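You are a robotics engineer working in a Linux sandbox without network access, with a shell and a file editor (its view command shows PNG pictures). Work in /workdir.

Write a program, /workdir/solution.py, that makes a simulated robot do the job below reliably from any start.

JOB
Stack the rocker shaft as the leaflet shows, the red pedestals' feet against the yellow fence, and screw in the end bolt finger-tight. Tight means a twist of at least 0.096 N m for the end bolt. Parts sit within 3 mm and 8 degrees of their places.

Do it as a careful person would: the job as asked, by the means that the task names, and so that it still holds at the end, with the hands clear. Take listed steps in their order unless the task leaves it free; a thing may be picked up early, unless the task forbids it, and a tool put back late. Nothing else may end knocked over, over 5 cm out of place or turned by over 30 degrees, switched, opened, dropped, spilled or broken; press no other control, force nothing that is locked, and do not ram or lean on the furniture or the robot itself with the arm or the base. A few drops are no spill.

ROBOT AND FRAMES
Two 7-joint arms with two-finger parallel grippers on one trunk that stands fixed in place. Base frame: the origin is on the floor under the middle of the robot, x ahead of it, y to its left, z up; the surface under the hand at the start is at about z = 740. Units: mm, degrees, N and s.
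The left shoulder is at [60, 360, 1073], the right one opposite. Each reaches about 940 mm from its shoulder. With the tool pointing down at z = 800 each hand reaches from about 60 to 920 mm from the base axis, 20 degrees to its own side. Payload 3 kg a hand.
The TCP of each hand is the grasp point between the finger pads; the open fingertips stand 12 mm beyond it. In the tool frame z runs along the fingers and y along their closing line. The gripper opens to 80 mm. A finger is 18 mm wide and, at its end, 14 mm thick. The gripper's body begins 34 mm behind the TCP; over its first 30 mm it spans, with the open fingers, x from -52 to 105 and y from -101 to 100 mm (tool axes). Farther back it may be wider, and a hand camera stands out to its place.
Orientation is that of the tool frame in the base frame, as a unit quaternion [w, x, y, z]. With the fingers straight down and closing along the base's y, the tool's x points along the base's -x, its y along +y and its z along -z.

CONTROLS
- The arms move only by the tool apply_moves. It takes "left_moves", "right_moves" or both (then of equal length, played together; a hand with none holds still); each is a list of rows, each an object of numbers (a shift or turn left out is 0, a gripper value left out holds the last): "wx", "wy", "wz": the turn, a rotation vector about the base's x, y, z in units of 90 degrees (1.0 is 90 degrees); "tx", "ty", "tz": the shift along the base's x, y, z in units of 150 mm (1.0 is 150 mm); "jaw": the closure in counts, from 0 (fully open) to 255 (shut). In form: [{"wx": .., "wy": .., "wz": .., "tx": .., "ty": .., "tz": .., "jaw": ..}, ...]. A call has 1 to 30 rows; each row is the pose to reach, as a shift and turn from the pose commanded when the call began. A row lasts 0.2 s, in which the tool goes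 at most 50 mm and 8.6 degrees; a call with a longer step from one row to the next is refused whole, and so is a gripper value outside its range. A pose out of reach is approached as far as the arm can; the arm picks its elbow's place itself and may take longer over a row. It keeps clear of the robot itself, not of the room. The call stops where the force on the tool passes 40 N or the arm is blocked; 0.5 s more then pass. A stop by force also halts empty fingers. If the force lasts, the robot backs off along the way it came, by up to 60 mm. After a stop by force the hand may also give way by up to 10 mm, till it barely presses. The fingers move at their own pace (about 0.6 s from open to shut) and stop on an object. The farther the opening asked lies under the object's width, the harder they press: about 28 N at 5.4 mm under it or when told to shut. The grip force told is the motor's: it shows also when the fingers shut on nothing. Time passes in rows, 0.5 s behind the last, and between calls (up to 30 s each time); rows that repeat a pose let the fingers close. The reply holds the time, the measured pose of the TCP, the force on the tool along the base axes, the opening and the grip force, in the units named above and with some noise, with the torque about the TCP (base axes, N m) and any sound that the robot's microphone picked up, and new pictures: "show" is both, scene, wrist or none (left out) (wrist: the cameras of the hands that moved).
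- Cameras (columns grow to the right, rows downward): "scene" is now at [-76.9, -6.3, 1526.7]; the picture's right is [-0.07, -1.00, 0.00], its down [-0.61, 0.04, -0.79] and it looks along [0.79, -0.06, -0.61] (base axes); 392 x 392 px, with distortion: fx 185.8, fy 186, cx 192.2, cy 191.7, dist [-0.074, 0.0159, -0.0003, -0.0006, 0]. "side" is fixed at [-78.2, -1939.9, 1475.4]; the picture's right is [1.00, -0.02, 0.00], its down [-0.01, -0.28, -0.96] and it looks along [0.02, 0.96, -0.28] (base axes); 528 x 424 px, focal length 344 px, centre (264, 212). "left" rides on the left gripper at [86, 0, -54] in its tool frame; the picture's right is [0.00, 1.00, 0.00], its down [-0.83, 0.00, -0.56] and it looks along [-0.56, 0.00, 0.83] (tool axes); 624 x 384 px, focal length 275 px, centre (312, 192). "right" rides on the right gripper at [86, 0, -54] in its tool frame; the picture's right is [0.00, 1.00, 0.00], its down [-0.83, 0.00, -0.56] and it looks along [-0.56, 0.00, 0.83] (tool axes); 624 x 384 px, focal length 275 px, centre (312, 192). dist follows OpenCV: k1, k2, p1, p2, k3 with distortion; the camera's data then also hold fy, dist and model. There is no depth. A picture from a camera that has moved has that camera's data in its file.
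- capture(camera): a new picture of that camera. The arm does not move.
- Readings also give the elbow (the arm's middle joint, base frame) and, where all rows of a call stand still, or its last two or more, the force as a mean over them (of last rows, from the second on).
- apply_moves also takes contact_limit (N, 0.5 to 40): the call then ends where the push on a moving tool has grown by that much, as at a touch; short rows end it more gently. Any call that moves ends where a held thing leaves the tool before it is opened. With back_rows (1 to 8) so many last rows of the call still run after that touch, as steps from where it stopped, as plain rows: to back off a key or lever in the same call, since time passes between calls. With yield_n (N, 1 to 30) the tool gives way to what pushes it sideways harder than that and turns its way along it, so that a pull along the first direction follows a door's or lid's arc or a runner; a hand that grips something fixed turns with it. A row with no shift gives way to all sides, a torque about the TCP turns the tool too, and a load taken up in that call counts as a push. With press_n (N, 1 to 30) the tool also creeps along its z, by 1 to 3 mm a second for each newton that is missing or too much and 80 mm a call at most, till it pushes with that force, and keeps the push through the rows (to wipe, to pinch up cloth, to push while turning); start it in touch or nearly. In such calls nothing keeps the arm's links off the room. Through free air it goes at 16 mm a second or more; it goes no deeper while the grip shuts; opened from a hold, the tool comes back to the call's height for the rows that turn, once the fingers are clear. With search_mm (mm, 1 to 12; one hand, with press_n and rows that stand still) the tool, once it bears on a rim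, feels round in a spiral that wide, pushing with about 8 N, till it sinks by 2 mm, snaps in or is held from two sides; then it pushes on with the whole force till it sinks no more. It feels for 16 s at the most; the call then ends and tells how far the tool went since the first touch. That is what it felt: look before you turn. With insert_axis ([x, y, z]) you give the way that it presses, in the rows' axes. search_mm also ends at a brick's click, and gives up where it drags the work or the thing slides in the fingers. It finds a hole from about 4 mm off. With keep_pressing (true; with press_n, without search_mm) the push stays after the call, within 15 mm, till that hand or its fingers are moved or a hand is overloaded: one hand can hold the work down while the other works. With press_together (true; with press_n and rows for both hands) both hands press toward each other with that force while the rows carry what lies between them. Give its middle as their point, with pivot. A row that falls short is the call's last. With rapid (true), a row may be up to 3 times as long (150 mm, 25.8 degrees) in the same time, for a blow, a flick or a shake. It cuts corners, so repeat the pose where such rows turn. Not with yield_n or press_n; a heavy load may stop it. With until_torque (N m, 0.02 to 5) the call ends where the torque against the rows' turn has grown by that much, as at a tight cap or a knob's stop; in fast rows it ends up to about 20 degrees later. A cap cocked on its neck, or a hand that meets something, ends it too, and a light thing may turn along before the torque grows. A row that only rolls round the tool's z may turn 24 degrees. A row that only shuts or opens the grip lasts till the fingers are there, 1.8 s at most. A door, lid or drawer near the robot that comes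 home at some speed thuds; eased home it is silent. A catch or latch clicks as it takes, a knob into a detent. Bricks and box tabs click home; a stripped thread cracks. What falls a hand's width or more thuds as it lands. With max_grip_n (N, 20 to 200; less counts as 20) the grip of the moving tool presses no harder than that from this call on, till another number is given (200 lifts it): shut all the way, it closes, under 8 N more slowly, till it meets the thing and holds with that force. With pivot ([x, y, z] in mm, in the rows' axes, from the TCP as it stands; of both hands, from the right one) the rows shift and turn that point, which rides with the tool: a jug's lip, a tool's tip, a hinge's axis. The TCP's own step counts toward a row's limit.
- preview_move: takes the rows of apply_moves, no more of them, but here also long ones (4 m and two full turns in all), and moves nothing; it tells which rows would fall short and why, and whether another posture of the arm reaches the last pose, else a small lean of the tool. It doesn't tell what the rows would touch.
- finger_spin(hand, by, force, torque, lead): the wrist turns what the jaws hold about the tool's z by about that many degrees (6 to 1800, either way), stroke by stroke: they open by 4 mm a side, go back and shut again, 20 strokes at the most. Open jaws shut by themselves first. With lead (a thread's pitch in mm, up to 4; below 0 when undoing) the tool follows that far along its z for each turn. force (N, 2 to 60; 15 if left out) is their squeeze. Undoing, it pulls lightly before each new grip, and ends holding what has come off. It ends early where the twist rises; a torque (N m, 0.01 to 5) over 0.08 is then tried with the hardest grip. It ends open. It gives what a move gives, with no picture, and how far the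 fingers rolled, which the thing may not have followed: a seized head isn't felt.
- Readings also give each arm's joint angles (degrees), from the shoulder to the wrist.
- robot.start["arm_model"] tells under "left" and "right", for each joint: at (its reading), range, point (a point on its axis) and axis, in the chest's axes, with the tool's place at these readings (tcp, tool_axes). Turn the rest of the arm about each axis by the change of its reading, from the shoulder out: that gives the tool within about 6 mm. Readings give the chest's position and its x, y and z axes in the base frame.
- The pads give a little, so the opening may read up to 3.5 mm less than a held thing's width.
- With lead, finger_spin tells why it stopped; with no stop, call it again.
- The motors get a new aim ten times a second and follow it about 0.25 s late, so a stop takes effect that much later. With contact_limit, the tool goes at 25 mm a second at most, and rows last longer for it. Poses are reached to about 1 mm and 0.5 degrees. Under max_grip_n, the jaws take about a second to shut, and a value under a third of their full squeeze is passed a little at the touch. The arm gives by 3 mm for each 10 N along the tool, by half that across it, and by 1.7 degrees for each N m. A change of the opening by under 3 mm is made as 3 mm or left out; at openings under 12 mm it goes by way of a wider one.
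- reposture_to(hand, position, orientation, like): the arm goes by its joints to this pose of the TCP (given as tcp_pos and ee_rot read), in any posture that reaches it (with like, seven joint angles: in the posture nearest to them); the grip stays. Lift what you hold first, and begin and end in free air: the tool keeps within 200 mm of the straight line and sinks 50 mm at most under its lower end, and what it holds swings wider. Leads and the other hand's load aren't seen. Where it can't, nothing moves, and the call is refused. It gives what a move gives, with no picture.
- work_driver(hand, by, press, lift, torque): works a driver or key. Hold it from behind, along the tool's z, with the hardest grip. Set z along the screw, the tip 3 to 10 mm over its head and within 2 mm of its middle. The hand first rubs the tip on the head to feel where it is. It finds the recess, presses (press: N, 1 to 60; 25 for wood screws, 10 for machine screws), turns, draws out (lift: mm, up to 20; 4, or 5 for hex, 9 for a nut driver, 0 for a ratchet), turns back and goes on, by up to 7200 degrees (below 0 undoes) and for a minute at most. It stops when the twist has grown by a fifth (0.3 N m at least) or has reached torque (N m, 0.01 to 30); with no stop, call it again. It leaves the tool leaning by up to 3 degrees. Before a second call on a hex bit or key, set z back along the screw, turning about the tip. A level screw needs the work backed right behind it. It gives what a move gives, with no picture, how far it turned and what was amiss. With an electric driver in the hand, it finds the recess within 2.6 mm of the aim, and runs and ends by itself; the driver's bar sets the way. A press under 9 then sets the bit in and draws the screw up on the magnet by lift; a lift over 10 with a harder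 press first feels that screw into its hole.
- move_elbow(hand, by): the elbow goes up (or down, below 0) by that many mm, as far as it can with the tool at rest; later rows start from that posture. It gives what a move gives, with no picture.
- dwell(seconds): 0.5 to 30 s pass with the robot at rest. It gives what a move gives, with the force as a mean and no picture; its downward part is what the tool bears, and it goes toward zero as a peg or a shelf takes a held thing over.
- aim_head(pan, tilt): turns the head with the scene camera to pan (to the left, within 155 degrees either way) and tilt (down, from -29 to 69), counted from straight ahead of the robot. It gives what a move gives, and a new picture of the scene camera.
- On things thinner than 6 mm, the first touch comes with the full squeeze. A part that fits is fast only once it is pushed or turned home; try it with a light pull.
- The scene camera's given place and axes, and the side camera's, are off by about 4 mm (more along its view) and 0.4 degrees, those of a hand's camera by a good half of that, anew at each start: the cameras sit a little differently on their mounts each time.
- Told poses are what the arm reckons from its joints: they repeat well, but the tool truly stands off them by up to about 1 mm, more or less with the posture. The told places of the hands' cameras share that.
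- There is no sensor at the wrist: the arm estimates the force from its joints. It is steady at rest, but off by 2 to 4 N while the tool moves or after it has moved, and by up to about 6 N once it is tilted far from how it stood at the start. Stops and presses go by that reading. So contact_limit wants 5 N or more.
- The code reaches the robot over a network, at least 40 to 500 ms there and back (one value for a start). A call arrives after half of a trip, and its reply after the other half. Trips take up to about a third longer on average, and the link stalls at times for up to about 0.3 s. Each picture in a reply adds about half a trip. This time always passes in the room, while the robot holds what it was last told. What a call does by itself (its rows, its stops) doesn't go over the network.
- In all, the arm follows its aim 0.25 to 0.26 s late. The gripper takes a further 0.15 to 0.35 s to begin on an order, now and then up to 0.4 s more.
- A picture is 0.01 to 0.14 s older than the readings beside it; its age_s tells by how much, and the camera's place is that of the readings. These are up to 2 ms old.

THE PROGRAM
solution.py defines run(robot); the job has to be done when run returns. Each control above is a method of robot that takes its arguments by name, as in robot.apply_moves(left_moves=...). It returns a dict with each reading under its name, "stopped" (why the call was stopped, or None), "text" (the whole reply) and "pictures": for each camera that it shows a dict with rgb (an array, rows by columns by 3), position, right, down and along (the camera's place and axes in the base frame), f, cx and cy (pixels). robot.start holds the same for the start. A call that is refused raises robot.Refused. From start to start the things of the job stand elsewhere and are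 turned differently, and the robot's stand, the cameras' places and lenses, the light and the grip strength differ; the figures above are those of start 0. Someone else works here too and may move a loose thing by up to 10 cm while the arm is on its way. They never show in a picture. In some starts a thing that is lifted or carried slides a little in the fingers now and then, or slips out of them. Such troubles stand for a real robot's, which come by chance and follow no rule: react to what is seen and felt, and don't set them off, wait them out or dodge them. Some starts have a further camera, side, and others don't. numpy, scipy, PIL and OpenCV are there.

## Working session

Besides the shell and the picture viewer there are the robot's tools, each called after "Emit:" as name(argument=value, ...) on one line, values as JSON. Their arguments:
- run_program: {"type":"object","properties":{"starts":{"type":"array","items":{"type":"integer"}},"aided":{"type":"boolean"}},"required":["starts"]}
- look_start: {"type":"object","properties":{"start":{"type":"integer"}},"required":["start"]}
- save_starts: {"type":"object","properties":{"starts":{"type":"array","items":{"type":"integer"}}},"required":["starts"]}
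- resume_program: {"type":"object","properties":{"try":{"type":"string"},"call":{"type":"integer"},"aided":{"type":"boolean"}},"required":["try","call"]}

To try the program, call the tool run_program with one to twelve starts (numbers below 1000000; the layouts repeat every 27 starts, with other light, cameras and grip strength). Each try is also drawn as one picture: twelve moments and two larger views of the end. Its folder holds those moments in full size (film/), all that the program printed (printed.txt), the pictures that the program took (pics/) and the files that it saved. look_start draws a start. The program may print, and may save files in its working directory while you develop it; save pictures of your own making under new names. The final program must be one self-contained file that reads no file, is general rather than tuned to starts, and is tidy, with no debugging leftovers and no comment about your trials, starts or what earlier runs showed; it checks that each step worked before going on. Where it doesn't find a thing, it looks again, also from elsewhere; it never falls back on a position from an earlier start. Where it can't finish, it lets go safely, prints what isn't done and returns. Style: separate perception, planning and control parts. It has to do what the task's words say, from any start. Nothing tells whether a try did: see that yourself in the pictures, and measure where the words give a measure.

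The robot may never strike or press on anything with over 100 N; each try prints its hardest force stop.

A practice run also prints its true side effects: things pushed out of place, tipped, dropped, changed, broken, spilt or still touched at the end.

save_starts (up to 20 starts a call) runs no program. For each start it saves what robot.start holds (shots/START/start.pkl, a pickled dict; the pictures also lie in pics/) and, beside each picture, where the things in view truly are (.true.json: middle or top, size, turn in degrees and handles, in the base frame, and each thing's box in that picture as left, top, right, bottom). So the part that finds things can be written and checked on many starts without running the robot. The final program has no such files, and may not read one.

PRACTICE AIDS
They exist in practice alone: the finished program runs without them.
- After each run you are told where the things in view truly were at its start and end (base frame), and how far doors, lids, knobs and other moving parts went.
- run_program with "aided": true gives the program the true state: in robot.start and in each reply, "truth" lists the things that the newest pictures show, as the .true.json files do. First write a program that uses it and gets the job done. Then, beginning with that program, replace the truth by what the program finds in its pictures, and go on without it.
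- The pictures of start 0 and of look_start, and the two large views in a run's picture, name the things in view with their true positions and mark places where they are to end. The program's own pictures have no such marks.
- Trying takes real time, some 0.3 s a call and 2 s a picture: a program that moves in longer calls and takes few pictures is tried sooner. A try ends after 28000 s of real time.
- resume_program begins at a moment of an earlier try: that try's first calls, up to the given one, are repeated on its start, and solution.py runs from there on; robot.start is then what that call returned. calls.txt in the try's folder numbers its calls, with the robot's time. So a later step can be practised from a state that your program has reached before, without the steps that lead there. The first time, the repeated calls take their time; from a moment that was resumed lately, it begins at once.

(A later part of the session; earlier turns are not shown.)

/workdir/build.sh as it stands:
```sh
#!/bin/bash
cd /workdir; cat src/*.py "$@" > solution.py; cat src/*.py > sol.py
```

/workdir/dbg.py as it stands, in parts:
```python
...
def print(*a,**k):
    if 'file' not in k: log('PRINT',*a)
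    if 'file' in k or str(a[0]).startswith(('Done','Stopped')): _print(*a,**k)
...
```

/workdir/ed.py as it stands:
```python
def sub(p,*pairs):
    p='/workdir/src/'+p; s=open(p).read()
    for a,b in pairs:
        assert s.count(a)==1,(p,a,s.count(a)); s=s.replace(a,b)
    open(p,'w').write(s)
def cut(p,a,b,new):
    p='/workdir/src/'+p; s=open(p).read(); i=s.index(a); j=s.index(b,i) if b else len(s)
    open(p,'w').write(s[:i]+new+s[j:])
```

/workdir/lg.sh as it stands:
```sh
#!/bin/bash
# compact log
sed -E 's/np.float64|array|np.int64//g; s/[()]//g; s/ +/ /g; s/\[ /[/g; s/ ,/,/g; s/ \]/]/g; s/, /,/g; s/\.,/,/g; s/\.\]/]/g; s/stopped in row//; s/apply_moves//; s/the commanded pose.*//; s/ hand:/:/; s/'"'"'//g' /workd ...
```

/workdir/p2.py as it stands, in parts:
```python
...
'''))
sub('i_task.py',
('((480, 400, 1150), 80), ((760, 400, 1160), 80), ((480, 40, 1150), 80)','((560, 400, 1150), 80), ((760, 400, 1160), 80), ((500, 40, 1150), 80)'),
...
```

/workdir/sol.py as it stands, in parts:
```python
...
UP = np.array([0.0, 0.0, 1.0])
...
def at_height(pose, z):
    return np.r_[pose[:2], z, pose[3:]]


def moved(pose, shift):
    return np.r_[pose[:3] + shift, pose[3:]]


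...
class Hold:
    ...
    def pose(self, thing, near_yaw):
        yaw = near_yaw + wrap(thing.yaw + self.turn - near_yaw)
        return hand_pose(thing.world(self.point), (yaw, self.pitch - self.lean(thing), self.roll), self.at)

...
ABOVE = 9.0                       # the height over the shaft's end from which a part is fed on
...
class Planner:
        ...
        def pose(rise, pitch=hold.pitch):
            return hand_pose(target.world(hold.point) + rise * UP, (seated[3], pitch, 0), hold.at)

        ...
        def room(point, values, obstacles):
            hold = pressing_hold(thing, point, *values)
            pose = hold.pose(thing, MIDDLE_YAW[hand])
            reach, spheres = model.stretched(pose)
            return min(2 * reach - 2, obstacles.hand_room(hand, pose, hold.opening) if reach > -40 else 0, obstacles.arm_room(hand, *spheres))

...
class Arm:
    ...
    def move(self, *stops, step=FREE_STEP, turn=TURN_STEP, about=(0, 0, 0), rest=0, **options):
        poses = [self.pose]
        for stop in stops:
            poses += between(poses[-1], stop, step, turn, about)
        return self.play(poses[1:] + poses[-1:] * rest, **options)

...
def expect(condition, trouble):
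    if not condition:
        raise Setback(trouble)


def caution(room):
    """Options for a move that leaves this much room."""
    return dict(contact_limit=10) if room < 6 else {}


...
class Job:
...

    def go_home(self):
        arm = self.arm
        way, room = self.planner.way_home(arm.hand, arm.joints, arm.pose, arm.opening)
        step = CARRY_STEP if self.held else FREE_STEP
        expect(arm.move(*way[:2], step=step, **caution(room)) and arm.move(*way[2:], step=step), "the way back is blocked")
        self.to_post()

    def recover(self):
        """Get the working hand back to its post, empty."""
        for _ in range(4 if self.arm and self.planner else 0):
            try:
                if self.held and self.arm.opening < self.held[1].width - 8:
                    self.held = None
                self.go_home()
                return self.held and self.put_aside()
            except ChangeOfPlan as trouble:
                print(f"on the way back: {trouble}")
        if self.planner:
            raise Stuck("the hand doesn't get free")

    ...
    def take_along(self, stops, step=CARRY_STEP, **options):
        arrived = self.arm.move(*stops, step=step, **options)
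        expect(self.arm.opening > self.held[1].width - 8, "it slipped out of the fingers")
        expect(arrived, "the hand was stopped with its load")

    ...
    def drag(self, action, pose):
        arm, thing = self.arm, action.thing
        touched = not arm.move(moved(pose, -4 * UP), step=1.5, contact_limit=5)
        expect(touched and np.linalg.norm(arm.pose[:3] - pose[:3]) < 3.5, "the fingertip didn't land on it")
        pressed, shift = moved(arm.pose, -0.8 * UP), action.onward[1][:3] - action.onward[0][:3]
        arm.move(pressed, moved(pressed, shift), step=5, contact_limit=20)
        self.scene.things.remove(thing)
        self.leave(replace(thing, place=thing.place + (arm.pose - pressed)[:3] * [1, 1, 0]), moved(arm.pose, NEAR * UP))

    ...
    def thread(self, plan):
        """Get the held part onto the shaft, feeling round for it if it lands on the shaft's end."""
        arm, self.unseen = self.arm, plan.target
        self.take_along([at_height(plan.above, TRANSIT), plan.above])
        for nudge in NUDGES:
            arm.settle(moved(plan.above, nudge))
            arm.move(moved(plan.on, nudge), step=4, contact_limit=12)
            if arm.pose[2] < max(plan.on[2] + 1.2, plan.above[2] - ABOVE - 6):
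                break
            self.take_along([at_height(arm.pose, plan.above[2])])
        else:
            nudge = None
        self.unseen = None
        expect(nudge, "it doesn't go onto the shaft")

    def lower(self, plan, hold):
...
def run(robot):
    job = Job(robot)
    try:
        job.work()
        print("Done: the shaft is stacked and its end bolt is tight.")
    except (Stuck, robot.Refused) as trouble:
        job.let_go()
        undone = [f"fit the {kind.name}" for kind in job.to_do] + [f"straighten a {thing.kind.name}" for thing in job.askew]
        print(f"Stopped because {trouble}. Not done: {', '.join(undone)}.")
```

```bash
cd /workdir; cat > p4.py <<'EOF'
from ed import *
sub('i_task.py',
('''def caution(room):
    """Options for a move that leaves this much room."""
    return dict(contact_limit=10) if room < 6 else {}
''','''def caution(room, more=0):
    """Options for a move that leaves this much room.  In a squeeze the hand may brush past something."""
    return dict(contact_limit=(18 if room < -0.5 else 10) + more) if room < 6 else {}
'''),
('    def go_home(self):','    def go_home(self, more=0):'),
('step=step, **caution(room)) and','step=step, **caution(room, more)) and'),
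('''        for _ in range(4 if self.arm and self.planner else 0):''','''        for more in (0, 0, 7, 14, 20) if self.arm and self.planner else ():'''),
('''                self.go_home()
                return self.held and''','''                self.go_home(more)
                return self.held and'''),
('''        touched = not arm.move(moved(pose, -4 * UP), step=1.5, contact_limit=5)
        expect(touched and np.linalg.norm(arm.pose[:3] - pose[:3]) < 3.5, "the fingertip didn't land on it")
''','''        for limit in (5, 9, 13):  # a stop that comes too early may be the hand brushing the fence
            touched = not arm.move(moved(pose, -6 * UP), step=1.5, contact_limit=limit)
            if arm.pose[2] < pose[2] + 3.5:
                break
        expect(touched and np.linalg.norm(arm.pose[:3] - pose[:3]) < 5, "the fingertip didn't land on it")
'''),
('''            if arm.pose[2] < max(plan.on[2] + 1.2, plan.above[2] - ABOVE - 6):
                break
            self.take_along([at_height(arm.pose, plan.above[2])])
        else:
            nudge = None
        self.unseen = None
        expect(nudge, "it doesn't go onto the shaft")
''','''            threaded = arm.pose[2] < max(plan.on[2] + 1.2, plan.above[2] - ABOVE - 6)
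            if threaded:
                break
            self.take_along([at_height(arm.pose, plan.above[2])])
        self.unseen = None
        expect(threaded, "it doesn't go onto the shaft")
'''),
('''        print(f"Stopped because {trouble}. Not done: {', '.join(undone)}.")''','''        print(f"Stopped because {trouble}. Not done: {', '.join(undone) or 'take the hands away'}.")'''))
EOF
python3 p4.py; ./build.sh dbg.py; python3 -m pyflakes sol.py 2>/dev/null | head; grep -n "STAND\b" src/*.py | head -20; ./lg.sh 030_start6 | grep -E "PRINT|ACTION|SURVEY" | cut -c1-200 | sed -n 1,70p
```

```text
src/b_parts.py:85:STAND = Kind("stand", "grey", FENCE_TOP, ((PLATE, 0, PLATE_TOP), (FENCE, PLATE_TOP, FENCE_TOP - 1)), bore=0)
src/b_parts.py:88:    *STAND.slabs, (circle(SHAFT_RADIUS, 8), 0, SHAFT_TOP), (rectangle(-28, 30, -27, 27), 0, 29), (rectangle(41, 57, -4, 4), 0, 70),
src/e_find.py:27:    return Thing(STAND, places[place], yaws[turn]) if table.max() > 0.4 else None
src/f_reach.py:102:    return thing.world({RACK: RACK_BULK, STAND: STAND_BULK}.get(thing.kind, thing.kind).cloud)
[15 51] SURVEY#1 True 20 [709.6 -100.9 740] 0.1 {left: [709.4,-100.8,1020.7],right: [709.8,-100.9,1021.6]} [end bolt,[549,-460,762],180]
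[15 51] ACTION 0 black rocker carry,right,red pedestal,[771,-240.4,755.5,159,0,0],room 26,open 56,[450,-165,740],0.0 49s
[37 120] ACTION 0 black rocker carry,right,blue spring,[825,-286.5,755,135,0,0],room 30,open 34,[480,-75,740],0.0 46s
[59 192] ACTION 0 black rocker drag,right,red pedestal,[812.6,-137.3,773,-87.4,-30.9,4.7],room 14,open 0,[799.5,-281,740],0.0 35s
[72 265] ACTION 0 black rocker stack,right,black rocker,[559.5,-118.8,753.5,-25.5,0,0],room 30,open 80,None 1s
[96 324] ACTION 1 red pedestal stack,right,red pedestal,[449.5,-182.3,758,90.1,0,0],room 30,open 51,None 1s
[122 380] ACTION 2 silver rocker stack,right,silver rocker,[567.3,36.4,753.5,66,0,0],room 30,open 80,None 0s
[148 436] ACTION 3 blue spring stack,right,blue spring,[479.8,-75.5,755,126.8,0,0],room 30,open 34,None 0s
[174 488] ACTION 4 silver rocker stack,left,silver rocker,[738.6,51.9,755.1,-148.5,-15,0],room 17,open 80,None 0s
[208 556] ACTION 5 red pedestal stack,right,red pedestal,[655.4,-231.7,758,-33,0,0],room 26,open 51,None 0s
[238 625] ACTION 6 black rocker stack,left,black rocker,[814.4,72.2,755.1,-151.5,-15,0],room 25,open 80,None 0s
[266 679] ACTION 7 copper ring stack,right,copper ring,[542,-237.5,772,120,0,0],room 30,open 36,None 1s
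[294 734] ACTION 8 brass banjo carry,right,red pedestal,[795.2,-260,755.5,104.1,0,0],room 26,open 51,[510,-135,740],0.0 30s
[315 806] ACTION 8 brass banjo drag,right,brass banjo,[852.6,-195.4,763.9,-9.6,-0,16.2],room 29,open 0,[778.5,-348.5,740],0.0 31s
[324 859] PRINT brass banjo: the fingertip didnt land on it
[341 904] SURVEY#61 True 12 [709.6 -100.9 740] 0.1 {left: [709.4,-100.8,1020.7],right: [709.8,-100.9,1021.6]} [end bolt,[545.2,-470.1,741.5],44]
[341 904] ACTION 8 brass banjo drag,right,brass banjo,[870.3,-201.8,764.1,-28.5,0,17],room 23,open 0,[777.5,-348,740],0.0 33s
[362 986] ACTION 8 brass banjo stack,right,brass banjo,[781.9,-345.2,753.5,92.4,0,0],room 30,open 40,None 0s
[399 1055] ACTION 9 copper ring stack,right,copper ring,[542,-287,772,120,0,0],room 30,open 36,None 1s
[425 1102] ACTION 10 black rocker stack,right,black rocker,[597.8,213.5,753.5,111,0,0],room 30,open 80,None 1s
[462 1173] ACTION 11 red pedestal stack,left,red pedestal,[508.6,-117.7,755.7,-88.5,-15,0],room 30,open 51,None 1s
[490 1226] ACTION 12 silver rocker stack,right,silver rocker,[650,122.4,753.5,169.5,0,0],room 30,open 80,None 0s
[518 1281] ACTION 13 blue spring stack,right,blue spring,[703,-408.5,755,120,0,0],room 30,open 34,None 0s
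[544 1326] ACTION 14 silver rocker stack,left,silver rocker,[744.2,165.5,755.1,-202.5,-15,0],room 30,open 80,None 0s
[567 1368] ACTION 15 red pedestal stack,right,red pedestal,[687.5,-337.2,758,166.5,0,0],room 30,open 51,None 0s
[580 1395] PRINT red pedestal: it slipped out of the fingers
[593 1428] SURVEY#111 True 5 [709.6 -100.9 740] 0.1 {left: [709.4,-100.8,1020.7],right: [709.8,-100.9,1021.6]} [end bolt,[549,-460.5,762],180]
[593 1428] ACTION 15 red pedestal stack,right,red pedestal,[460.9,-161.8,758,195,0,0],room 30,open 51,None 0s
[618 1489] ACTION 16 black rocker carry,left,black rocker,[667,5,753.5,-97.5,0,0],room 27,open 38,[510,165,740],0.0 2s
[630 1518] PRINT black rocker: it slipped out of the fingers
[643 1555] SURVEY#119 True 4 [709.6 -100.9 740] 0.1 {left: [709.4,-100.8,1020.7],right: [709.8,-100.9,1021.6]} [end bolt,[553.2,-450.5,755.2],109]
[643 1555] ACTION 16 black rocker carry,left,black rocker,[666.5,3,753.5,-96,0,0],room 25,open 38,[510,165,740],0.0 2s
[666 1621] ACTION 16 black rocker stack,right,black rocker,[513.9,159.6,753.5,179.9,0,0],room 30,open 80,None 0s
[691 1667] ACTION 17 black washer stack,right,black washer,[538.9,-336.5,775,120,0,0],room 30,open 40,None 1s
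[714 1708] ACTION 18 end bolt carry,right,end bolt,[548.3,-462.1,757.1,67.5,22.4,0],room 30,open 37,[504.6,-129.6,741.6],44 2s
[719 1720] PRINT end bolt: the end bolt needs another approach
[724 1732] ACTION 18 end bolt carry,right,end bolt,[548.6,-462.4,756.4,67.5,26,0],room 30,open 37,[517.4,-127.6,755.2],109 0s
[745 1781] ACTION 18 end bolt carry,right,end bolt,[509.6,-134,757.1,42.2,22.4,0],room 30,open 37,[515.4,-140.4,741.6],44 1s
[750 1793] PRINT end bolt: the end bolt needs another approach
[755 1807] ACTION 18 end bolt stack,right,end bolt,[514.8,-131.3,760.2,39.2,-44,0],room 17,open 32,None 0s
[760 1817] PRINT end bolt: the end bolt needs another approach
[765 1829] ACTION 18 end bolt carry,right,end bolt,[509.6,-133.8,757.1,36.9,22.4,0],room 30,open 37,[515.4,-140.4,741.6],44 1s
[770 1842] PRINT end bolt: the end bolt needs another approach
[775 1855] ACTION 18 end bolt carry,right,end bolt,[507.7,-135.5,755.4,43.1,3.5,0],room 30,open 37,[510,-135,740],0.0 1s
[777 1863] PRINT end bolt: the end bolt needs another approach
[779 1872] ACTION 18 end bolt carry,right,end bolt,[510.4,-134.2,757.1,44.7,22.4,0],room 30,open 37,[515.4,-140.4,741.6],44 2s
[781 1882] PRINT end bolt: the end bolt needs another approach
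[783 1891] ACTION 18 end bolt carry,right,end bolt,[507.7,-135.6,755.4,51.2,3.5,0],room 30,open 37,[510,-135,740],0.0 1s
[785 1898] PRINT end bolt: the end bolt needs another approach
[790 1911] ACTION 18 end bolt carry,right,end bolt,[510.1,-134.3,757.1,44.1,22.4,0],room 30,open 37,[515.4,-140.4,741.6],44 2s
[792 1920] PRINT end bolt: the end bolt needs another approach
[797 1932] ACTION 18 end bolt carry,right,end bolt,[507.4,-135.7,755.4,49.2,3.5,0],room 30,open 37,[510,-135,740],0.0 1s
[802 1942] PRINT end bolt: the end bolt needs another approach
[807 1954] ACTION 18 end bolt carry,right,end bolt,[510.2,-134.2,757.1,44.3,22.4,0],room 30,open 37,[515.4,-140.4,741.6],44 1s
[812 1967] PRINT end bolt: the end bolt needs another approach
[814 1977] ACTION 18 end bolt carry,right,end bolt,[507.6,-135.1,755.4,50.5,3.5,0],room 30,open 37,[510,-135,740],0.0 1s
[816 1984] PRINT end bolt: the end bolt needs another approach
[821 1997] ACTION 18 end bolt carry,right,end bolt,[510.6,-134.5,757.1,44.7,22.4,0],room 30,open 37,[515.4,-140.4,741.6],44 2s
[826 2010] PRINT end bolt: the end bolt needs another approach
[831 2023] ACTION 18 end bolt stack,right,end bolt,[514.8,-131.9,760.2,38.6,-44,0],room 15,open 32,None 0s
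[836 2032] PRINT end bolt: the end bolt needs another approach
[841 2045] ACTION 18 end bolt carry,right,end bolt,[509,-133.9,757.1,39.1,22.4,0],room 30,open 37,[515.4,-140.4,741.6],44 2s
[843 2054] PRINT end bolt: the end bolt needs another approach
[845 2064] ACTION 18 end bolt carry,right,end bolt,[507.7,-135.9,755.4,45,3.5,0],room 30,open 37,[510,-135,740],0.0 1s
[847 2071] PRINT end bolt: the end bolt needs another approach
[849 2080] ACTION 18 end bolt carry,right,end bolt,[510.6,-134.4,757.1,43.9,22.4,0],room 30,open 37,[515.4,-140.4,741.6],44 2s
[851 2089] PRINT end bolt: the end bolt needs another approach
[853 2098] ACTION 18 end bolt stack,right,end bolt,[514.6,-131.3,760.2,40,-44,0],room 20,open 32,None 0s
[855 2105] PRINT end bolt: the end bolt needs another approach
[860 2117] ACTION 18 end bolt carry,right,end bolt,[511.8,-136,757.1,56.2,22.4,0],room 30,open 37,[504.6,-129.6,741.6],44 2s
```

```bash
cd /workdir; export OMP_NUM_THREADS=1; cat t7.py; timeout 560 python3 t20.py 1 24 2>&1 | cut -c1-900
```

```text
from dev import *
from sol import *
import time,sys
from multiprocessing import Pool
def one(s):
    V=views(s); t0=time.time(); st,_=pickle.load(open(f'v/stand{s}.pkl','rb')); st.kind=STAND
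    M=TableMap(list(V.values()),st,0); sur,lf=find_surroundings(M); T=find_things(M,sur,list(STACK)+[BOLT]); pickle.dump((st,lf),open(f'v/stand{s}.pkl','wb'))
    pickle.dump([(t.kind.name,t.place,t.yaw,t.tilt,t.spin) for t in T],open(f'v/things{s}.pkl','wb'))
    o=f'{s} n={len(T)} leaf {lf[:,0].min()-st.place[0]:.0f}@{lf[lf[:,0].argmin(),1]:.0f} t {time.time()-t0:.1f}'
    for t in filter(None,map(true_thing,things(D(s)))):
        c=[u for u in T if u.kind is t.kind]
        if not c: o+=' MISSING '+t.kind.name+str(t.place); continue
        u=min(c,key=lambda u:np.linalg.norm(u.place-t.place)); d=np.linalg.norm((u.place-t.place)[:2]); dy=0 if t.kind.round or t.kind is BOLT else wrap(u.yaw-t.yaw)
        if d>4+8*(t.tilt>0) or abs(dy)>6: o+=f' [{t.kind.name} {t.place[:2].round()} d={d:.0f} dy={dy:.0f} u={u.place[:2].round()} {u.score:.2f}]'
    return o+' '+' '.join('%.2f'%min([u.score for u in T if u.kind is k]+[9]) for k in (PEDESTAL,SPRING,BANJO,BLACK_ROCKER,SILVER_ROCKER,RING,WASHER,BOLT))+''.join(f' {u.kind.name} {u.yaw:.0f} {u.tilt}' for u in T if u.tilt)
cv2.setNumThreads(1)
with Pool(2) as p:
    for l in p.imap(one,list(map(int,sys.argv[1:])) or range(27)): print(l)
1 ok [crol0][crol0][crol0][drol [113.  14.] r3][crol-12][dper [ 91. -82.] r25][cper0] t=125
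24 ok [cper10][dspr [94. -6.] r-2][crol0][cper0][crol20][cper-12][crol0] t=58
```

Emit:
run_program(starts=[28,51,48,33,5,7,8,18], aided=true)

```text
start 28: the program ran to its end; ended at 2083 s after 746 calls; force stops 0; side effects: none; picture: runs/032_start28/film.png
truly, at the start (base frame, mm): exhaust rocker middle [520.0, 139.0, 747.0], turned -175.0 degrees; rocker pedestal middle [715.0, -206.0, 749.0], turned -130.0 degrees; intake rocker middle [600.0, 65.0, 747.0], turned 70.0 degrees; spacer spring middle [668.0, -131.0, 750.0], turned -108.0 degrees; intake rocker middle [639.0, 178.0, 747.0], turned -50.0 degrees; rocker pedestal middle [712.0, -281.0, 749.0], turned 176.0 degrees; exhaust rocker middle [706.0, 81.0, 747.0], turned 150.0 degrees; copper ring middle [563.0, -68.0, 766.0], turned -78.0 degrees; oil feed banjo middle [688.0, -430.0, 745.0], turned 94.0 degrees; copper ring middle [571.0, -118.0, 766.0], turned -87.0 degrees; exhaust rocker middle [795.0, 63.0, 747.0], turned -65.0 degrees; rocker pedestal middle [857.0, -125.0, 749.0], turned -30.0 degrees; intake rocker middle [711.0, 211.0, 747.0], turned -92.0 degrees; spacer spring middle [794.0, -198.0, 750.0], turned 117.0 degrees; intake rocker middle [877.0, -33.0, 747.0], turned 60.0 degrees; rocker pedestal middle [793.0, -282.0, 749.0], turned -64.0 degrees
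truly, at the end (base frame, mm): exhaust rocker middle [758.0, -55.0, 879.0], turned -90.0 degrees; rocker pedestal middle [768.0, -51.0, 797.0], turned -92.0 degrees; intake rocker middle [758.0, -55.0, 813.0], turned -90.0 degrees; intake rocker middle [758.0, -55.0, 847.0], turned -90.0 degrees; rocker pedestal middle [768.0, -50.0, 863.0], turned -90.0 degrees; exhaust rocker middle [758.0, -55.0, 781.0], turned -87.0 degrees; exhaust rocker middle [759.0, -55.0, 913.0], turned -87.0 degrees; rocker pedestal middle [768.0, -50.0, 995.0], turned -90.0 degrees; intake rocker middle [759.0, -55.0, 945.0], turned -89.0 degrees; intake rocker middle [758.0, -55.0, 979.0], turned -90.0 degrees; rocker pedestal middle [768.0, -51.0, 929.0], turned -91.0 degrees; exhaust rocker middle [758.0, -55.0, 1011.0], turned -90.0 degrees; thrust washer middle [760.0, -50.0, 1020.0], turned -97.0 degrees; end bolt middle [760.0, -50.0, 1024.0], turned 30.0 degrees; file-fit piston ring middle [380.0, 750.0, 901.0], turned 177.0 degrees; file-fit piston ring middle [260.0, 750.0, 901.0], turned 179.0 degrees
Done: the shaft is stacked and its end bolt is tight.

start 51: the program ran to its end; ended at 1707 s after 554 calls; force stops 0; side effects: none; picture: runs/032_start51/film.png
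truly, at the start (base frame, mm): exhaust rocker middle [633.0, 187.0, 747.0], turned -3.0 degrees; rocker pedestal middle [751.0, -201.0, 749.0], turned 102.0 degrees; intake rocker middle [584.0, 42.0, 747.0], turned 16.0 degrees; spacer spring middle [852.0, -56.0, 750.0], turned 128.0 degrees; intake rocker middle [699.0, 163.0, 747.0], turned -92.0 degrees; rocker pedestal middle [746.0, -317.0, 749.0], turned -72.0 degrees; exhaust rocker middle [678.0, 48.0, 747.0], turned -73.0 degrees; copper ring middle [655.0, -175.0, 766.0], turned -86.0 degrees; oil feed banjo middle [632.0, -77.0, 745.0], turned 28.0 degrees; copper ring middle [655.0, -225.0, 766.0], turned -95.0 degrees; exhaust rocker middle [783.0, 62.0, 747.0], turned -59.0 degrees; rocker pedestal middle [838.0, -180.0, 749.0], turned -5.0 degrees; intake rocker middle [773.0, 217.0, 747.0], turned -106.0 degrees; spacer spring middle [553.0, -90.0, 750.0], turned 87.0 degrees; intake rocker middle [862.0, 83.0, 747.0], turned 99.0 degrees; rocker pedestal middle [863.0, -280.0, 749.0], turned -24.0 degrees
truly, at the end (base frame, mm): exhaust rocker middle [758.0, -55.0, 879.0], turned -88.0 degrees; rocker pedestal middle [768.0, -50.0, 797.0], turned -91.0 degrees; intake rocker middle [758.0, -55.0, 813.0], turned -88.0 degrees; spacer spring middle [852.0, -56.0, 750.0], turned 128.0 degrees; intake rocker middle [758.0, -55.0, 847.0], turned -89.0 degrees; rocker pedestal middle [768.0, -50.0, 929.0], turned -91.0 degrees; exhaust rocker middle [758.0, -55.0, 913.0], turned -89.0 degrees; exhaust rocker middle [783.0, 62.0, 747.0], turned -59.0 degrees; rocker pedestal middle [768.0, -50.0, 863.0], turned -91.0 degrees; intake rocker middle [758.0, -55.0, 945.0], turned -88.0 degrees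; intake rocker middle [862.0, 83.0, 747.0], turned 99.0 degrees; rocker pedestal middle [863.0, -280.0, 749.0], turned -24.0 degrees; exhaust rocker middle [759.0, -55.0, 781.0], turned -89.0 degrees; thrust washer middle [655.0, -275.0, 766.0], turned -84.0 degrees; end bolt middle [699.0, -375.0, 751.0], turned 5.0 degrees; file-fit piston ring middle [380.0, 750.0, 901.0], turned 177.0 degrees
Stopped because the blue spring doesn't get to its place. Not done: fit the blue spring, fit the silver rocker, fit the red pedestal, fit the black rocker, fit the black washer, fit the end bolt.

start 48: the program ran to its end; ended at 2080 s after 721 calls; force stops 0; side effects: none; picture: runs/032_start48/film.png
truly, at the start (base frame, mm): exhaust rocker middle [614.0, 132.0, 747.0], turned 87.0 degrees; rocker pedestal middle [702.0, -201.0, 749.0], turned -27.0 degrees; intake rocker middle [530.0, -70.0, 747.0], turned -2.0 degrees; spacer spring middle [855.0, -81.0, 750.0], turned 34.0 degrees; intake rocker middle [680.0, 117.0, 747.0], turned -90.0 degrees; rocker pedestal middle [702.0, -344.0, 749.0], turned -113.0 degrees; exhaust rocker middle [654.0, -7.0, 747.0], turned -82.0 degrees; copper ring middle [521.0, -146.0, 766.0], turned -56.0 degrees; oil feed banjo middle [799.0, -487.0, 745.0], turned 84.0 degrees; copper ring middle [546.0, -189.0, 766.0], turned -65.0 degrees; exhaust rocker middle [774.0, 34.0, 747.0], turned -62.0 degrees; rocker pedestal middle [772.0, -252.0, 749.0], turned -93.0 degrees; intake rocker middle [740.0, 125.0, 747.0], turned -113.0 degrees; spacer spring middle [841.0, -298.0, 750.0], turned 84.0 degrees; intake rocker middle [795.0, -102.0, 747.0], turned 78.0 degrees; rocker pedestal middle [813.0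, -350.0, 749.0], turned -71.0 degrees
truly, at the end (base frame, mm): exhaust rocker middle [708.0, -105.0, 781.0], turned -87.0 degrees; rocker pedestal middle [702.0, -201.0, 749.0], turned -27.0 degrees; intake rocker middle [708.0, -105.0, 813.0], turned -87.0 degrees; spacer spring middle [859.0, -66.0, 750.0], turned 40.0 degrees; intake rocker middle [708.0, -105.0, 847.0], turned -87.0 degrees; rocker pedestal middle [718.0, -100.0, 863.0], turned -91.0 degrees; exhaust rocker middle [708.0, -105.0, 913.0], turned -88.0 degrees; exhaust rocker middle [708.0, -105.0, 879.0], turned -88.0 degrees; rocker pedestal middle [718.0, -100.0, 797.0], turned -92.0 degrees; intake rocker middle [509.0, 160.0, 747.0], turned -90.0 degrees; spacer spring middle [710.0, -100.0, 830.0], turned 80.0 degrees; intake rocker middle [708.0, -105.0, 945.0], turned -88.0 degrees; rocker pedestal middle [718.0, -100.0, 929.0], turned -91.0 degrees; exhaust rocker middle [818.0, 143.0, 747.0], turned 91.0 degrees; thrust washer middle [571.0, -233.0, 766.0], turned -54.0 degrees; end bolt middle [582.0, -290.0, 765.0], turned 12.0 degrees
Stopped because the blue spring doesn't get to its place. Not done: fit the blue spring, fit the silver rocker, fit the red pedestal, fit the black rocker, fit the black washer, fit the end bolt.

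start 33: the program ran to its end; ended at 1825 s after 703 calls; force stops 0; side effects: none; picture: runs/032_start33/film.png
truly, at the start (base frame, mm): exhaust rocker middle [597.0, 220.0, 747.0], turned -159.0 degrees; rocker pedestal middle [665.0, -237.0, 749.0], turned 55.0 degrees; intake rocker middle [572.0, 42.0, 747.0], turned 156.0 degrees; spacer spring middle [826.0, -287.0, 750.0], turned 82.0 degrees; intake rocker middle [646.0, 124.0, 747.0], turned -100.0 degrees; rocker pedestal middle [679.0, -333.0, 749.0], turned -104.0 degrees; exhaust rocker middle [566.0, -121.0, 747.0], turned 66.0 degrees; copper ring middle [544.0, -236.0, 766.0], turned -87.0 degrees; oil feed banjo middle [860.0, -190.0, 745.0], turned -176.0 degrees; copper ring middle [543.0, -286.0, 766.0], turned -96.0 degrees; exhaust rocker middle [668.0, 1.0, 747.0], turned -82.0 degrees; rocker pedestal middle [800.0, -123.0, 749.0], turned 15.0 degrees; intake rocker middle [742.0, 168.0, 747.0], turned -112.0 degrees; spacer spring middle [705.0, -408.0, 750.0], turned -10.0 degrees; intake rocker middle [737.0, 51.0, 747.0], turned -58.0 degrees; rocker pedestal middle [773.0, -240.0, 749.0], turned 160.0 degrees
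truly, at the end (base frame, mm): exhaust rocker middle [708.0, -105.0, 913.0], turned -88.0 degrees; rocker pedestal middle [718.0, -100.0, 863.0], turned -91.0 degrees; intake rocker middle [708.0, -105.0, 813.0], turned -90.0 degrees; spacer spring middle [709.0, -100.0, 830.0], turned 144.0 degrees; intake rocker middle [708.0, -105.0, 945.0], turned -88.0 degrees; rocker pedestal middle [718.0, -100.0, 929.0], turned -91.0 degrees; exhaust rocker middle [709.0, -105.0, 781.0], turned -88.0 degrees; exhaust rocker middle [708.0, -105.0, 1011.0], turned -90.0 degrees; rocker pedestal middle [718.0, -100.0, 995.0], turned -91.0 degrees; intake rocker middle [708.0, -105.0, 979.0], turned -90.0 degrees; intake rocker middle [708.0, -105.0, 847.0], turned -89.0 degrees; rocker pedestal middle [718.0, -101.0, 797.0], turned -93.0 degrees; exhaust rocker middle [709.0, -105.0, 879.0], turned -89.0 degrees; end bolt middle [710.0, -100.0, 1024.0], turned -54.0 degrees; file-fit piston ring middle [330.0, 700.0, 901.0], turned 177.0 degrees; peg board middle [542.0, -311.0, 754.0], turned -91.0 degrees
Done: the shaft is stacked and its end bolt is tight.

start 5: the program ran to its end; ended at 2022 s after 685 calls; force stops 0; side effects: none; picture: runs/032_start5/film.png
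truly, at the start (base frame, mm): exhaust rocker middle [427.0, 24.0, 747.0], turned 23.0 degrees; rocker pedestal middle [607.0, -191.0, 749.0], turned -83.0 degrees; intake rocker middle [549.0, 51.0, 747.0], turned -169.0 degrees; intake rocker middle [585.0, 155.0, 747.0], turned 70.0 degrees; rocker pedestal middle [646.0, -335.0, 749.0], turned -126.0 degrees; exhaust rocker middle [580.0, -36.0, 747.0], turned -98.0 degrees; copper ring middle [463.0, -127.0, 766.0], turned -120.0 degrees; oil feed banjo middle [749.0, -307.0, 745.0], turned 51.0 degrees; copper ring middle [435.0, -169.0, 766.0], turned -129.0 degrees; exhaust rocker middle [686.0, 36.0, 747.0], turned 87.0 degrees; rocker pedestal middle [752.0, -102.0, 749.0], turned 124.0 degrees; intake rocker middle [654.0, 141.0, 747.0], turned -84.0 degrees; spacer spring middle [791.0, -470.0, 750.0], turned -75.0 degrees; intake rocker middle [759.0, -6.0, 747.0], turned -126.0 degrees; rocker pedestal middle [674.0, -254.0, 749.0], turned 13.0 degrees; exhaust rocker middle [691.0, 210.0, 747.0], turned -179.0 degrees
truly, at the end (base frame, mm): exhaust rocker middle [658.0, -105.0, 879.0], turned -89.0 degrees; rocker pedestal middle [668.0, -100.0, 995.0], turned -90.0 degrees; intake rocker middle [658.0, -105.0, 813.0], turned -89.0 degrees; spacer spring middle [659.0, -100.0, 830.0], turned 169.0 degrees; intake rocker middle [658.0, -105.0, 847.0], turned -89.0 degrees; rocker pedestal middle [668.0, -100.0, 929.0], turned -90.0 degrees; exhaust rocker middle [659.0, -105.0, 781.0], turned -89.0 degrees; oil feed banjo middle [653.0, -101.0, 896.0], turned -90.0 degrees; exhaust rocker middle [658.0, -105.0, 913.0], turned -90.0 degrees; rocker pedestal middle [668.0, -100.0, 797.0],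 turned -90.0 degrees; intake rocker middle [658.0, -105.0, 945.0], turned -89.0 degrees; spacer spring middle [660.0, -100.0, 962.0], turned 79.0 degrees; intake rocker middle [658.0, -105.0, 979.0], turned -89.0 degrees; rocker pedestal middle [668.0, -100.0, 863.0], turned -90.0 degrees; exhaust rocker middle [658.0, -105.0, 1011.0], turned -91.0 degrees; thrust washer middle [660.0, -100.0, 1020.0], turned -91.0 degrees
Done: the shaft is stacked and its end bolt is tight.

start 7: the program ran to its end; ended at 3050 s after 1050 calls; force stops 0; side effects: none; picture: runs/032_start7/film.png
truly, at the start (base frame, mm): exhaust rocker middle [588.0, 154.0, 747.0], turned -105.0 degrees; rocker pedestal middle [730.0, -197.0, 749.0], turned 1.0 degrees; intake rocker middle [550.0, -41.0, 747.0], turned 134.0 degrees; spacer spring middle [704.0, -475.0, 750.0], turned -168.0 degrees; intake rocker middle [574.0, 62.0, 747.0], turned -81.0 degrees; rocker pedestal middle [624.0, -277.0, 749.0], turned -168.0 degrees; exhaust rocker middle [670.0, 0.0, 747.0], turned -50.0 degrees; copper ring middle [491.0, -161.0, 766.0], turned -86.0 degrees; oil feed banjo middle [634.0, -86.0, 745.0], turned -176.0 degrees; copper ring middle [492.0, -211.0, 766.0], turned -95.0 degrees; exhaust rocker middle [746.0, 34.0, 747.0], turned -86.0 degrees; rocker pedestal middle [793.0, -276.0, 749.0], turned -165.0 degrees; intake rocker middle [666.0, 133.0, 747.0], turned -93.0 degrees; spacer spring middle [805.0, -204.0, 750.0], turned 47.0 degrees; intake rocker middle [821.0, -59.0, 747.0], turned -85.0 degrees; rocker pedestal middle [661.0, -377.0, 749.0], turned 56.0 degrees
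truly, at the end (base frame, mm): exhaust rocker middle [708.0, -105.0, 879.0], turned -87.0 degrees; rocker pedestal middle [718.0, -100.0, 995.0], turned -89.0 degrees; intake rocker middle [708.0, -105.0, 813.0], turned -90.0 degrees; intake rocker middle [708.0, -105.0, 847.0], turned -88.0 degrees; rocker pedestal middle [718.0, -100.0, 797.0], turned -90.0 degrees; exhaust rocker middle [708.0, -105.0, 1011.0], turned -90.0 degrees; exhaust rocker middle [709.0, -105.0, 781.0], turned -88.0 degrees; rocker pedestal middle [718.0, -100.0, 863.0], turned -90.0 degrees; intake rocker middle [709.0, -105.0, 945.0], turned -89.0 degrees; spacer spring middle [710.0, -100.0, 830.0], turned 101.0 degrees; intake rocker middle [708.0, -105.0, 979.0], turned -90.0 degrees; rocker pedestal middle [718.0, -101.0, 929.0], turned -91.0 degrees; exhaust rocker middle [708.0, -105.0, 913.0], turned -89.0 degrees; thrust washer middle [710.0, -100.0, 1020.0], turned 88.0 degrees; end bolt middle [710.0, -100.0, 1024.0], turned -90.0 degrees; peg board middle [489.0, -236.0, 754.0], turned -88.0 degrees
Done: the shaft is stacked and its end bolt is tight.

start 8: the program ran to its end; ended at 1589 s after 647 calls; force stops 0; side effects: none; picture: runs/032_start8/film.png
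truly, at the start (base frame, mm): exhaust rocker middle [413.0, 54.0, 747.0], turned 121.0 degrees; rocker pedestal middle [547.0, -140.0, 749.0], turned -96.0 degrees; intake rocker middle [551.0, 37.0, 747.0], turned -126.0 degrees; spacer spring middle [488.0, 47.0, 750.0], turned -142.0 degrees; intake rocker middle [508.0, 190.0, 747.0], turned -62.0 degrees; rocker pedestal middle [555.0, -259.0, 749.0], turned 163.0 degrees; exhaust rocker middle [614.0, 161.0, 747.0], turned -80.0 degrees; copper ring middle [450.0, -33.0, 766.0], turned -77.0 degrees; oil feed banjo middle [561.0, -379.0, 745.0], turned 90.0 degrees; copper ring middle [458.0, -83.0, 766.0], turned -86.0 degrees; exhaust rocker middle [686.0, 94.0, 747.0], turned 59.0 degrees; rocker pedestal middle [639.0, -129.0, 749.0], turned -87.0 degrees; intake rocker middle [651.0, 273.0, 747.0], turned -96.0 degrees; spacer spring middle [469.0, -251.0, 750.0], turned -16.0 degrees; intake rocker middle [784.0, 10.0, 747.0], turned 59.0 degrees; rocker pedestal middle [712.0, -292.0, 749.0], turned 84.0 degrees
truly, at the end (base frame, mm): exhaust rocker middle [659.0, -5.0, 781.0], turned -87.0 degrees; rocker pedestal middle [668.0, 0.0, 797.0], turned -88.0 degrees; intake rocker middle [658.0, -5.0, 813.0], turned -88.0 degrees; intake rocker middle [659.0, -5.0, 945.0], turned -89.0 degrees; rocker pedestal middle [668.0, 0.0, 863.0], turned -91.0 degrees; exhaust rocker middle [658.0, -5.0, 879.0], turned -88.0 degrees; oil feed banjo middle [653.0, 0.0, 896.0], turned -93.0 degrees; exhaust rocker middle [658.0, -5.0, 1011.0], turned -91.0 degrees; rocker pedestal middle [668.0, 0.0, 995.0], turned -90.0 degrees; intake rocker middle [658.0, -5.0, 979.0], turned -91.0 degrees; intake rocker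 middle [658.0, -5.0, 847.0], turned -89.0 degrees; rocker pedestal middle [668.0, 0.0, 929.0], turned -91.0 degrees; exhaust rocker middle [658.0, -5.0, 913.0], turned -89.0 degrees; thrust washer middle [660.0, 0.0, 1020.0], turned -108.0 degrees; end bolt middle [660.0, 0.0, 1024.0], turned 30.0 degrees
Done: the shaft is stacked and its end bolt is tight.

start 18: the program ran to its end; ended at 2783 s after 932 calls; force stops 0; side effects: none; picture: runs/032_start18/film.png
truly, at the start (base frame, mm): exhaust rocker middle [574.0, 299.0, 747.0], turned 157.0 degrees; rocker pedestal middle [707.0, -34.0, 749.0], turned -117.0 degrees; intake rocker middle [552.0, 129.0, 747.0], turned -140.0 degrees; spacer spring middle [717.0, -221.0, 750.0], turned 54.0 degrees; intake rocker middle [645.0, 323.0, 747.0], turned -84.0 degrees; rocker pedestal middle [778.0, -54.0, 749.0], turned -93.0 degrees; exhaust rocker middle [658.0, 192.0, 747.0], turned 166.0 degrees; copper ring middle [618.0, -88.0, 766.0], turned -86.0 degrees; oil feed banjo middle [474.0, 33.0, 745.0], turned -144.0 degrees; copper ring middle [618.0, -138.0, 766.0], turned -95.0 degrees; exhaust rocker middle [738.0, 161.0, 747.0], turned -82.0 degrees; rocker pedestal middle [847.0, -52.0, 749.0], turned 164.0 degrees; intake rocker middle [746.0, 291.0, 747.0], turned -85.0 degrees; spacer spring middle [756.0, -359.0, 750.0], turned 126.0 degrees; intake rocker middle [851.0, 71.0, 747.0], turned 38.0 degrees; rocker pedestal middle [831.0, -198.0, 749.0], turned -97.0 degrees
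truly, at the end (base frame, mm): exhaust rocker middle [708.0, 45.0, 913.0], turned -88.0 degrees; rocker pedestal middle [718.0, 50.0, 863.0], turned -91.0 degrees; intake rocker middle [708.0, 45.0, 979.0], turned -90.0 degrees; intake rocker middle [708.0, 45.0, 847.0], turned -87.0 degrees; rocker pedestal middle [718.0, 50.0, 929.0], turned -88.0 degrees; exhaust rocker middle [708.0, 45.0, 879.0], turned -88.0 degrees; oil feed banjo middle [703.0, 50.0, 896.0], turned -88.0 degrees; exhaust rocker middle [708.0, 45.0, 1011.0], turned -90.0 degrees; rocker pedestal middle [718.0, 50.0, 995.0], turned -90.0 degrees; intake rocker middle [708.0, 45.0, 945.0], turned -88.0 degrees; intake rocker middle [708.0, 45.0, 813.0], turned -87.0 degrees; rocker pedestal middle [718.0, 50.0, 797.0], turned -90.0 degrees; exhaust rocker middle [708.0, 45.0, 781.0], turned -87.0 degrees; thrust washer middle [710.0, 50.0, 1020.0], turned -56.0 degrees; end bolt middle [710.0, 50.0, 1024.0], turned -90.0 degrees
Done: the shaft is stacked and its end bolt is tight.
```

```bash
cd /workdir; cp solution.py sol_032.py; for s in 28 33 5 7 8 18; do echo == $s; ./lg.sh 032_start$s | grep -E "PRINT|MISS|cpu" | cut -c1-150 | head -40; done
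```

```text
== 28
[38 151] PRINT black rocker: the silver rocker needs another approach
[87 315] PRINT black rocker: the silver rocker isnt where it was
[119 430] PRINT black rocker: the silver rocker isnt where it was
[153 549] PRINT black rocker: the silver rocker isnt where it was
[614 1601] PRINT red pedestal: the red pedestal isnt where it was
[746 2083] PRINT Done: the shaft is stacked and its end bolt is tight.
[746 2083] cpu 409.998861 rss 355
== 33
[68 190] PRINT black rocker: the red pedestal isnt where it was
[621 1471] PRINT end bolt: the end bolt needs another approach
[703 1825] PRINT Done: the shaft is stacked and its end bolt is tight.
[703 1825] cpu 239.490849 rss 348
== 5
[40 165] PRINT black rocker: the fingertip didnt land on it
[212 673] PRINT silver rocker: it slipped out of the fingers
[685 2022] PRINT Done: the shaft is stacked and its end bolt is tight.
[685 2022] cpu 200.253412 rss 389
== 7
[26 120] PRINT black rocker: the fingertip didnt land on it
[284 834] PRINT brass banjo: the brass banjo isnt where it was
[414 1176] PRINT red pedestal: it slipped out of the fingers
[506 1410] PRINT blue spring: it slipped out of the fingers
[530 1477] PRINT blue spring: the blue spring needs another approach
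[543 1536] PRINT blue spring: the blue spring needs another approach
[554 1571] PRINT blue spring: the blue spring isnt where it was
[592 1673] PRINT blue spring: no way to get at it
[622 1760] PRINT blue spring: the blue spring needs another approach
[635 1814] PRINT blue spring: the blue spring needs another approach
[828 2326] PRINT black washer: it has slid in the fingers
[834 2338] PRINT on the way back: it slipped out of the fingers
[836 2343] PRINT black washer: no way to get at it
[866 2424] PRINT black washer: it slipped out of the fingers
[903 2527] PRINT black washer: it has slid in the fingers
[909 2537] PRINT on the way back: it slipped out of the fingers
[914 2544] PRINT black washer: no way to get at it
[973 2693] PRINT end bolt: it has slid in the fingers
[1050 3050] PRINT Done: the shaft is stacked and its end bolt is tight.
[1050 3050] cpu 443.222806 rss 376
== 8
[75 207] PRINT red pedestal: the fingers landed on something
[288 683] PRINT brass banjo: it has slid in the fingers
[647 1589] PRINT Done: the shaft is stacked and its end bolt is tight.
[647 1589] cpu 117.483289 rss 353
== 18
[107 323] PRINT silver rocker: it slipped out of the fingers
[215 615] PRINT red pedestal: the fingers landed on something
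[242 714] PRINT red pedestal: the fingers landed on something
[269 821] PRINT red pedestal: the fingers landed on something
[346 1068] PRINT black rocker: it slipped out of the fingers
[490 1443] PRINT black rocker: it slipped out of the fingers
[661 1880] PRINT silver rocker: it slipped out of the fingers
[712 2057] PRINT red pedestal: the red pedestal isnt where it was
[779 2236] PRINT black rocker: it slipped out of the fingers
[868 2482] PRINT end bolt: it has slid in the fingers
[932 2783] PRINT Done: the shaft is stacked and its end bolt is tight.
[932 2783] cpu 408.597635 rss 375
```

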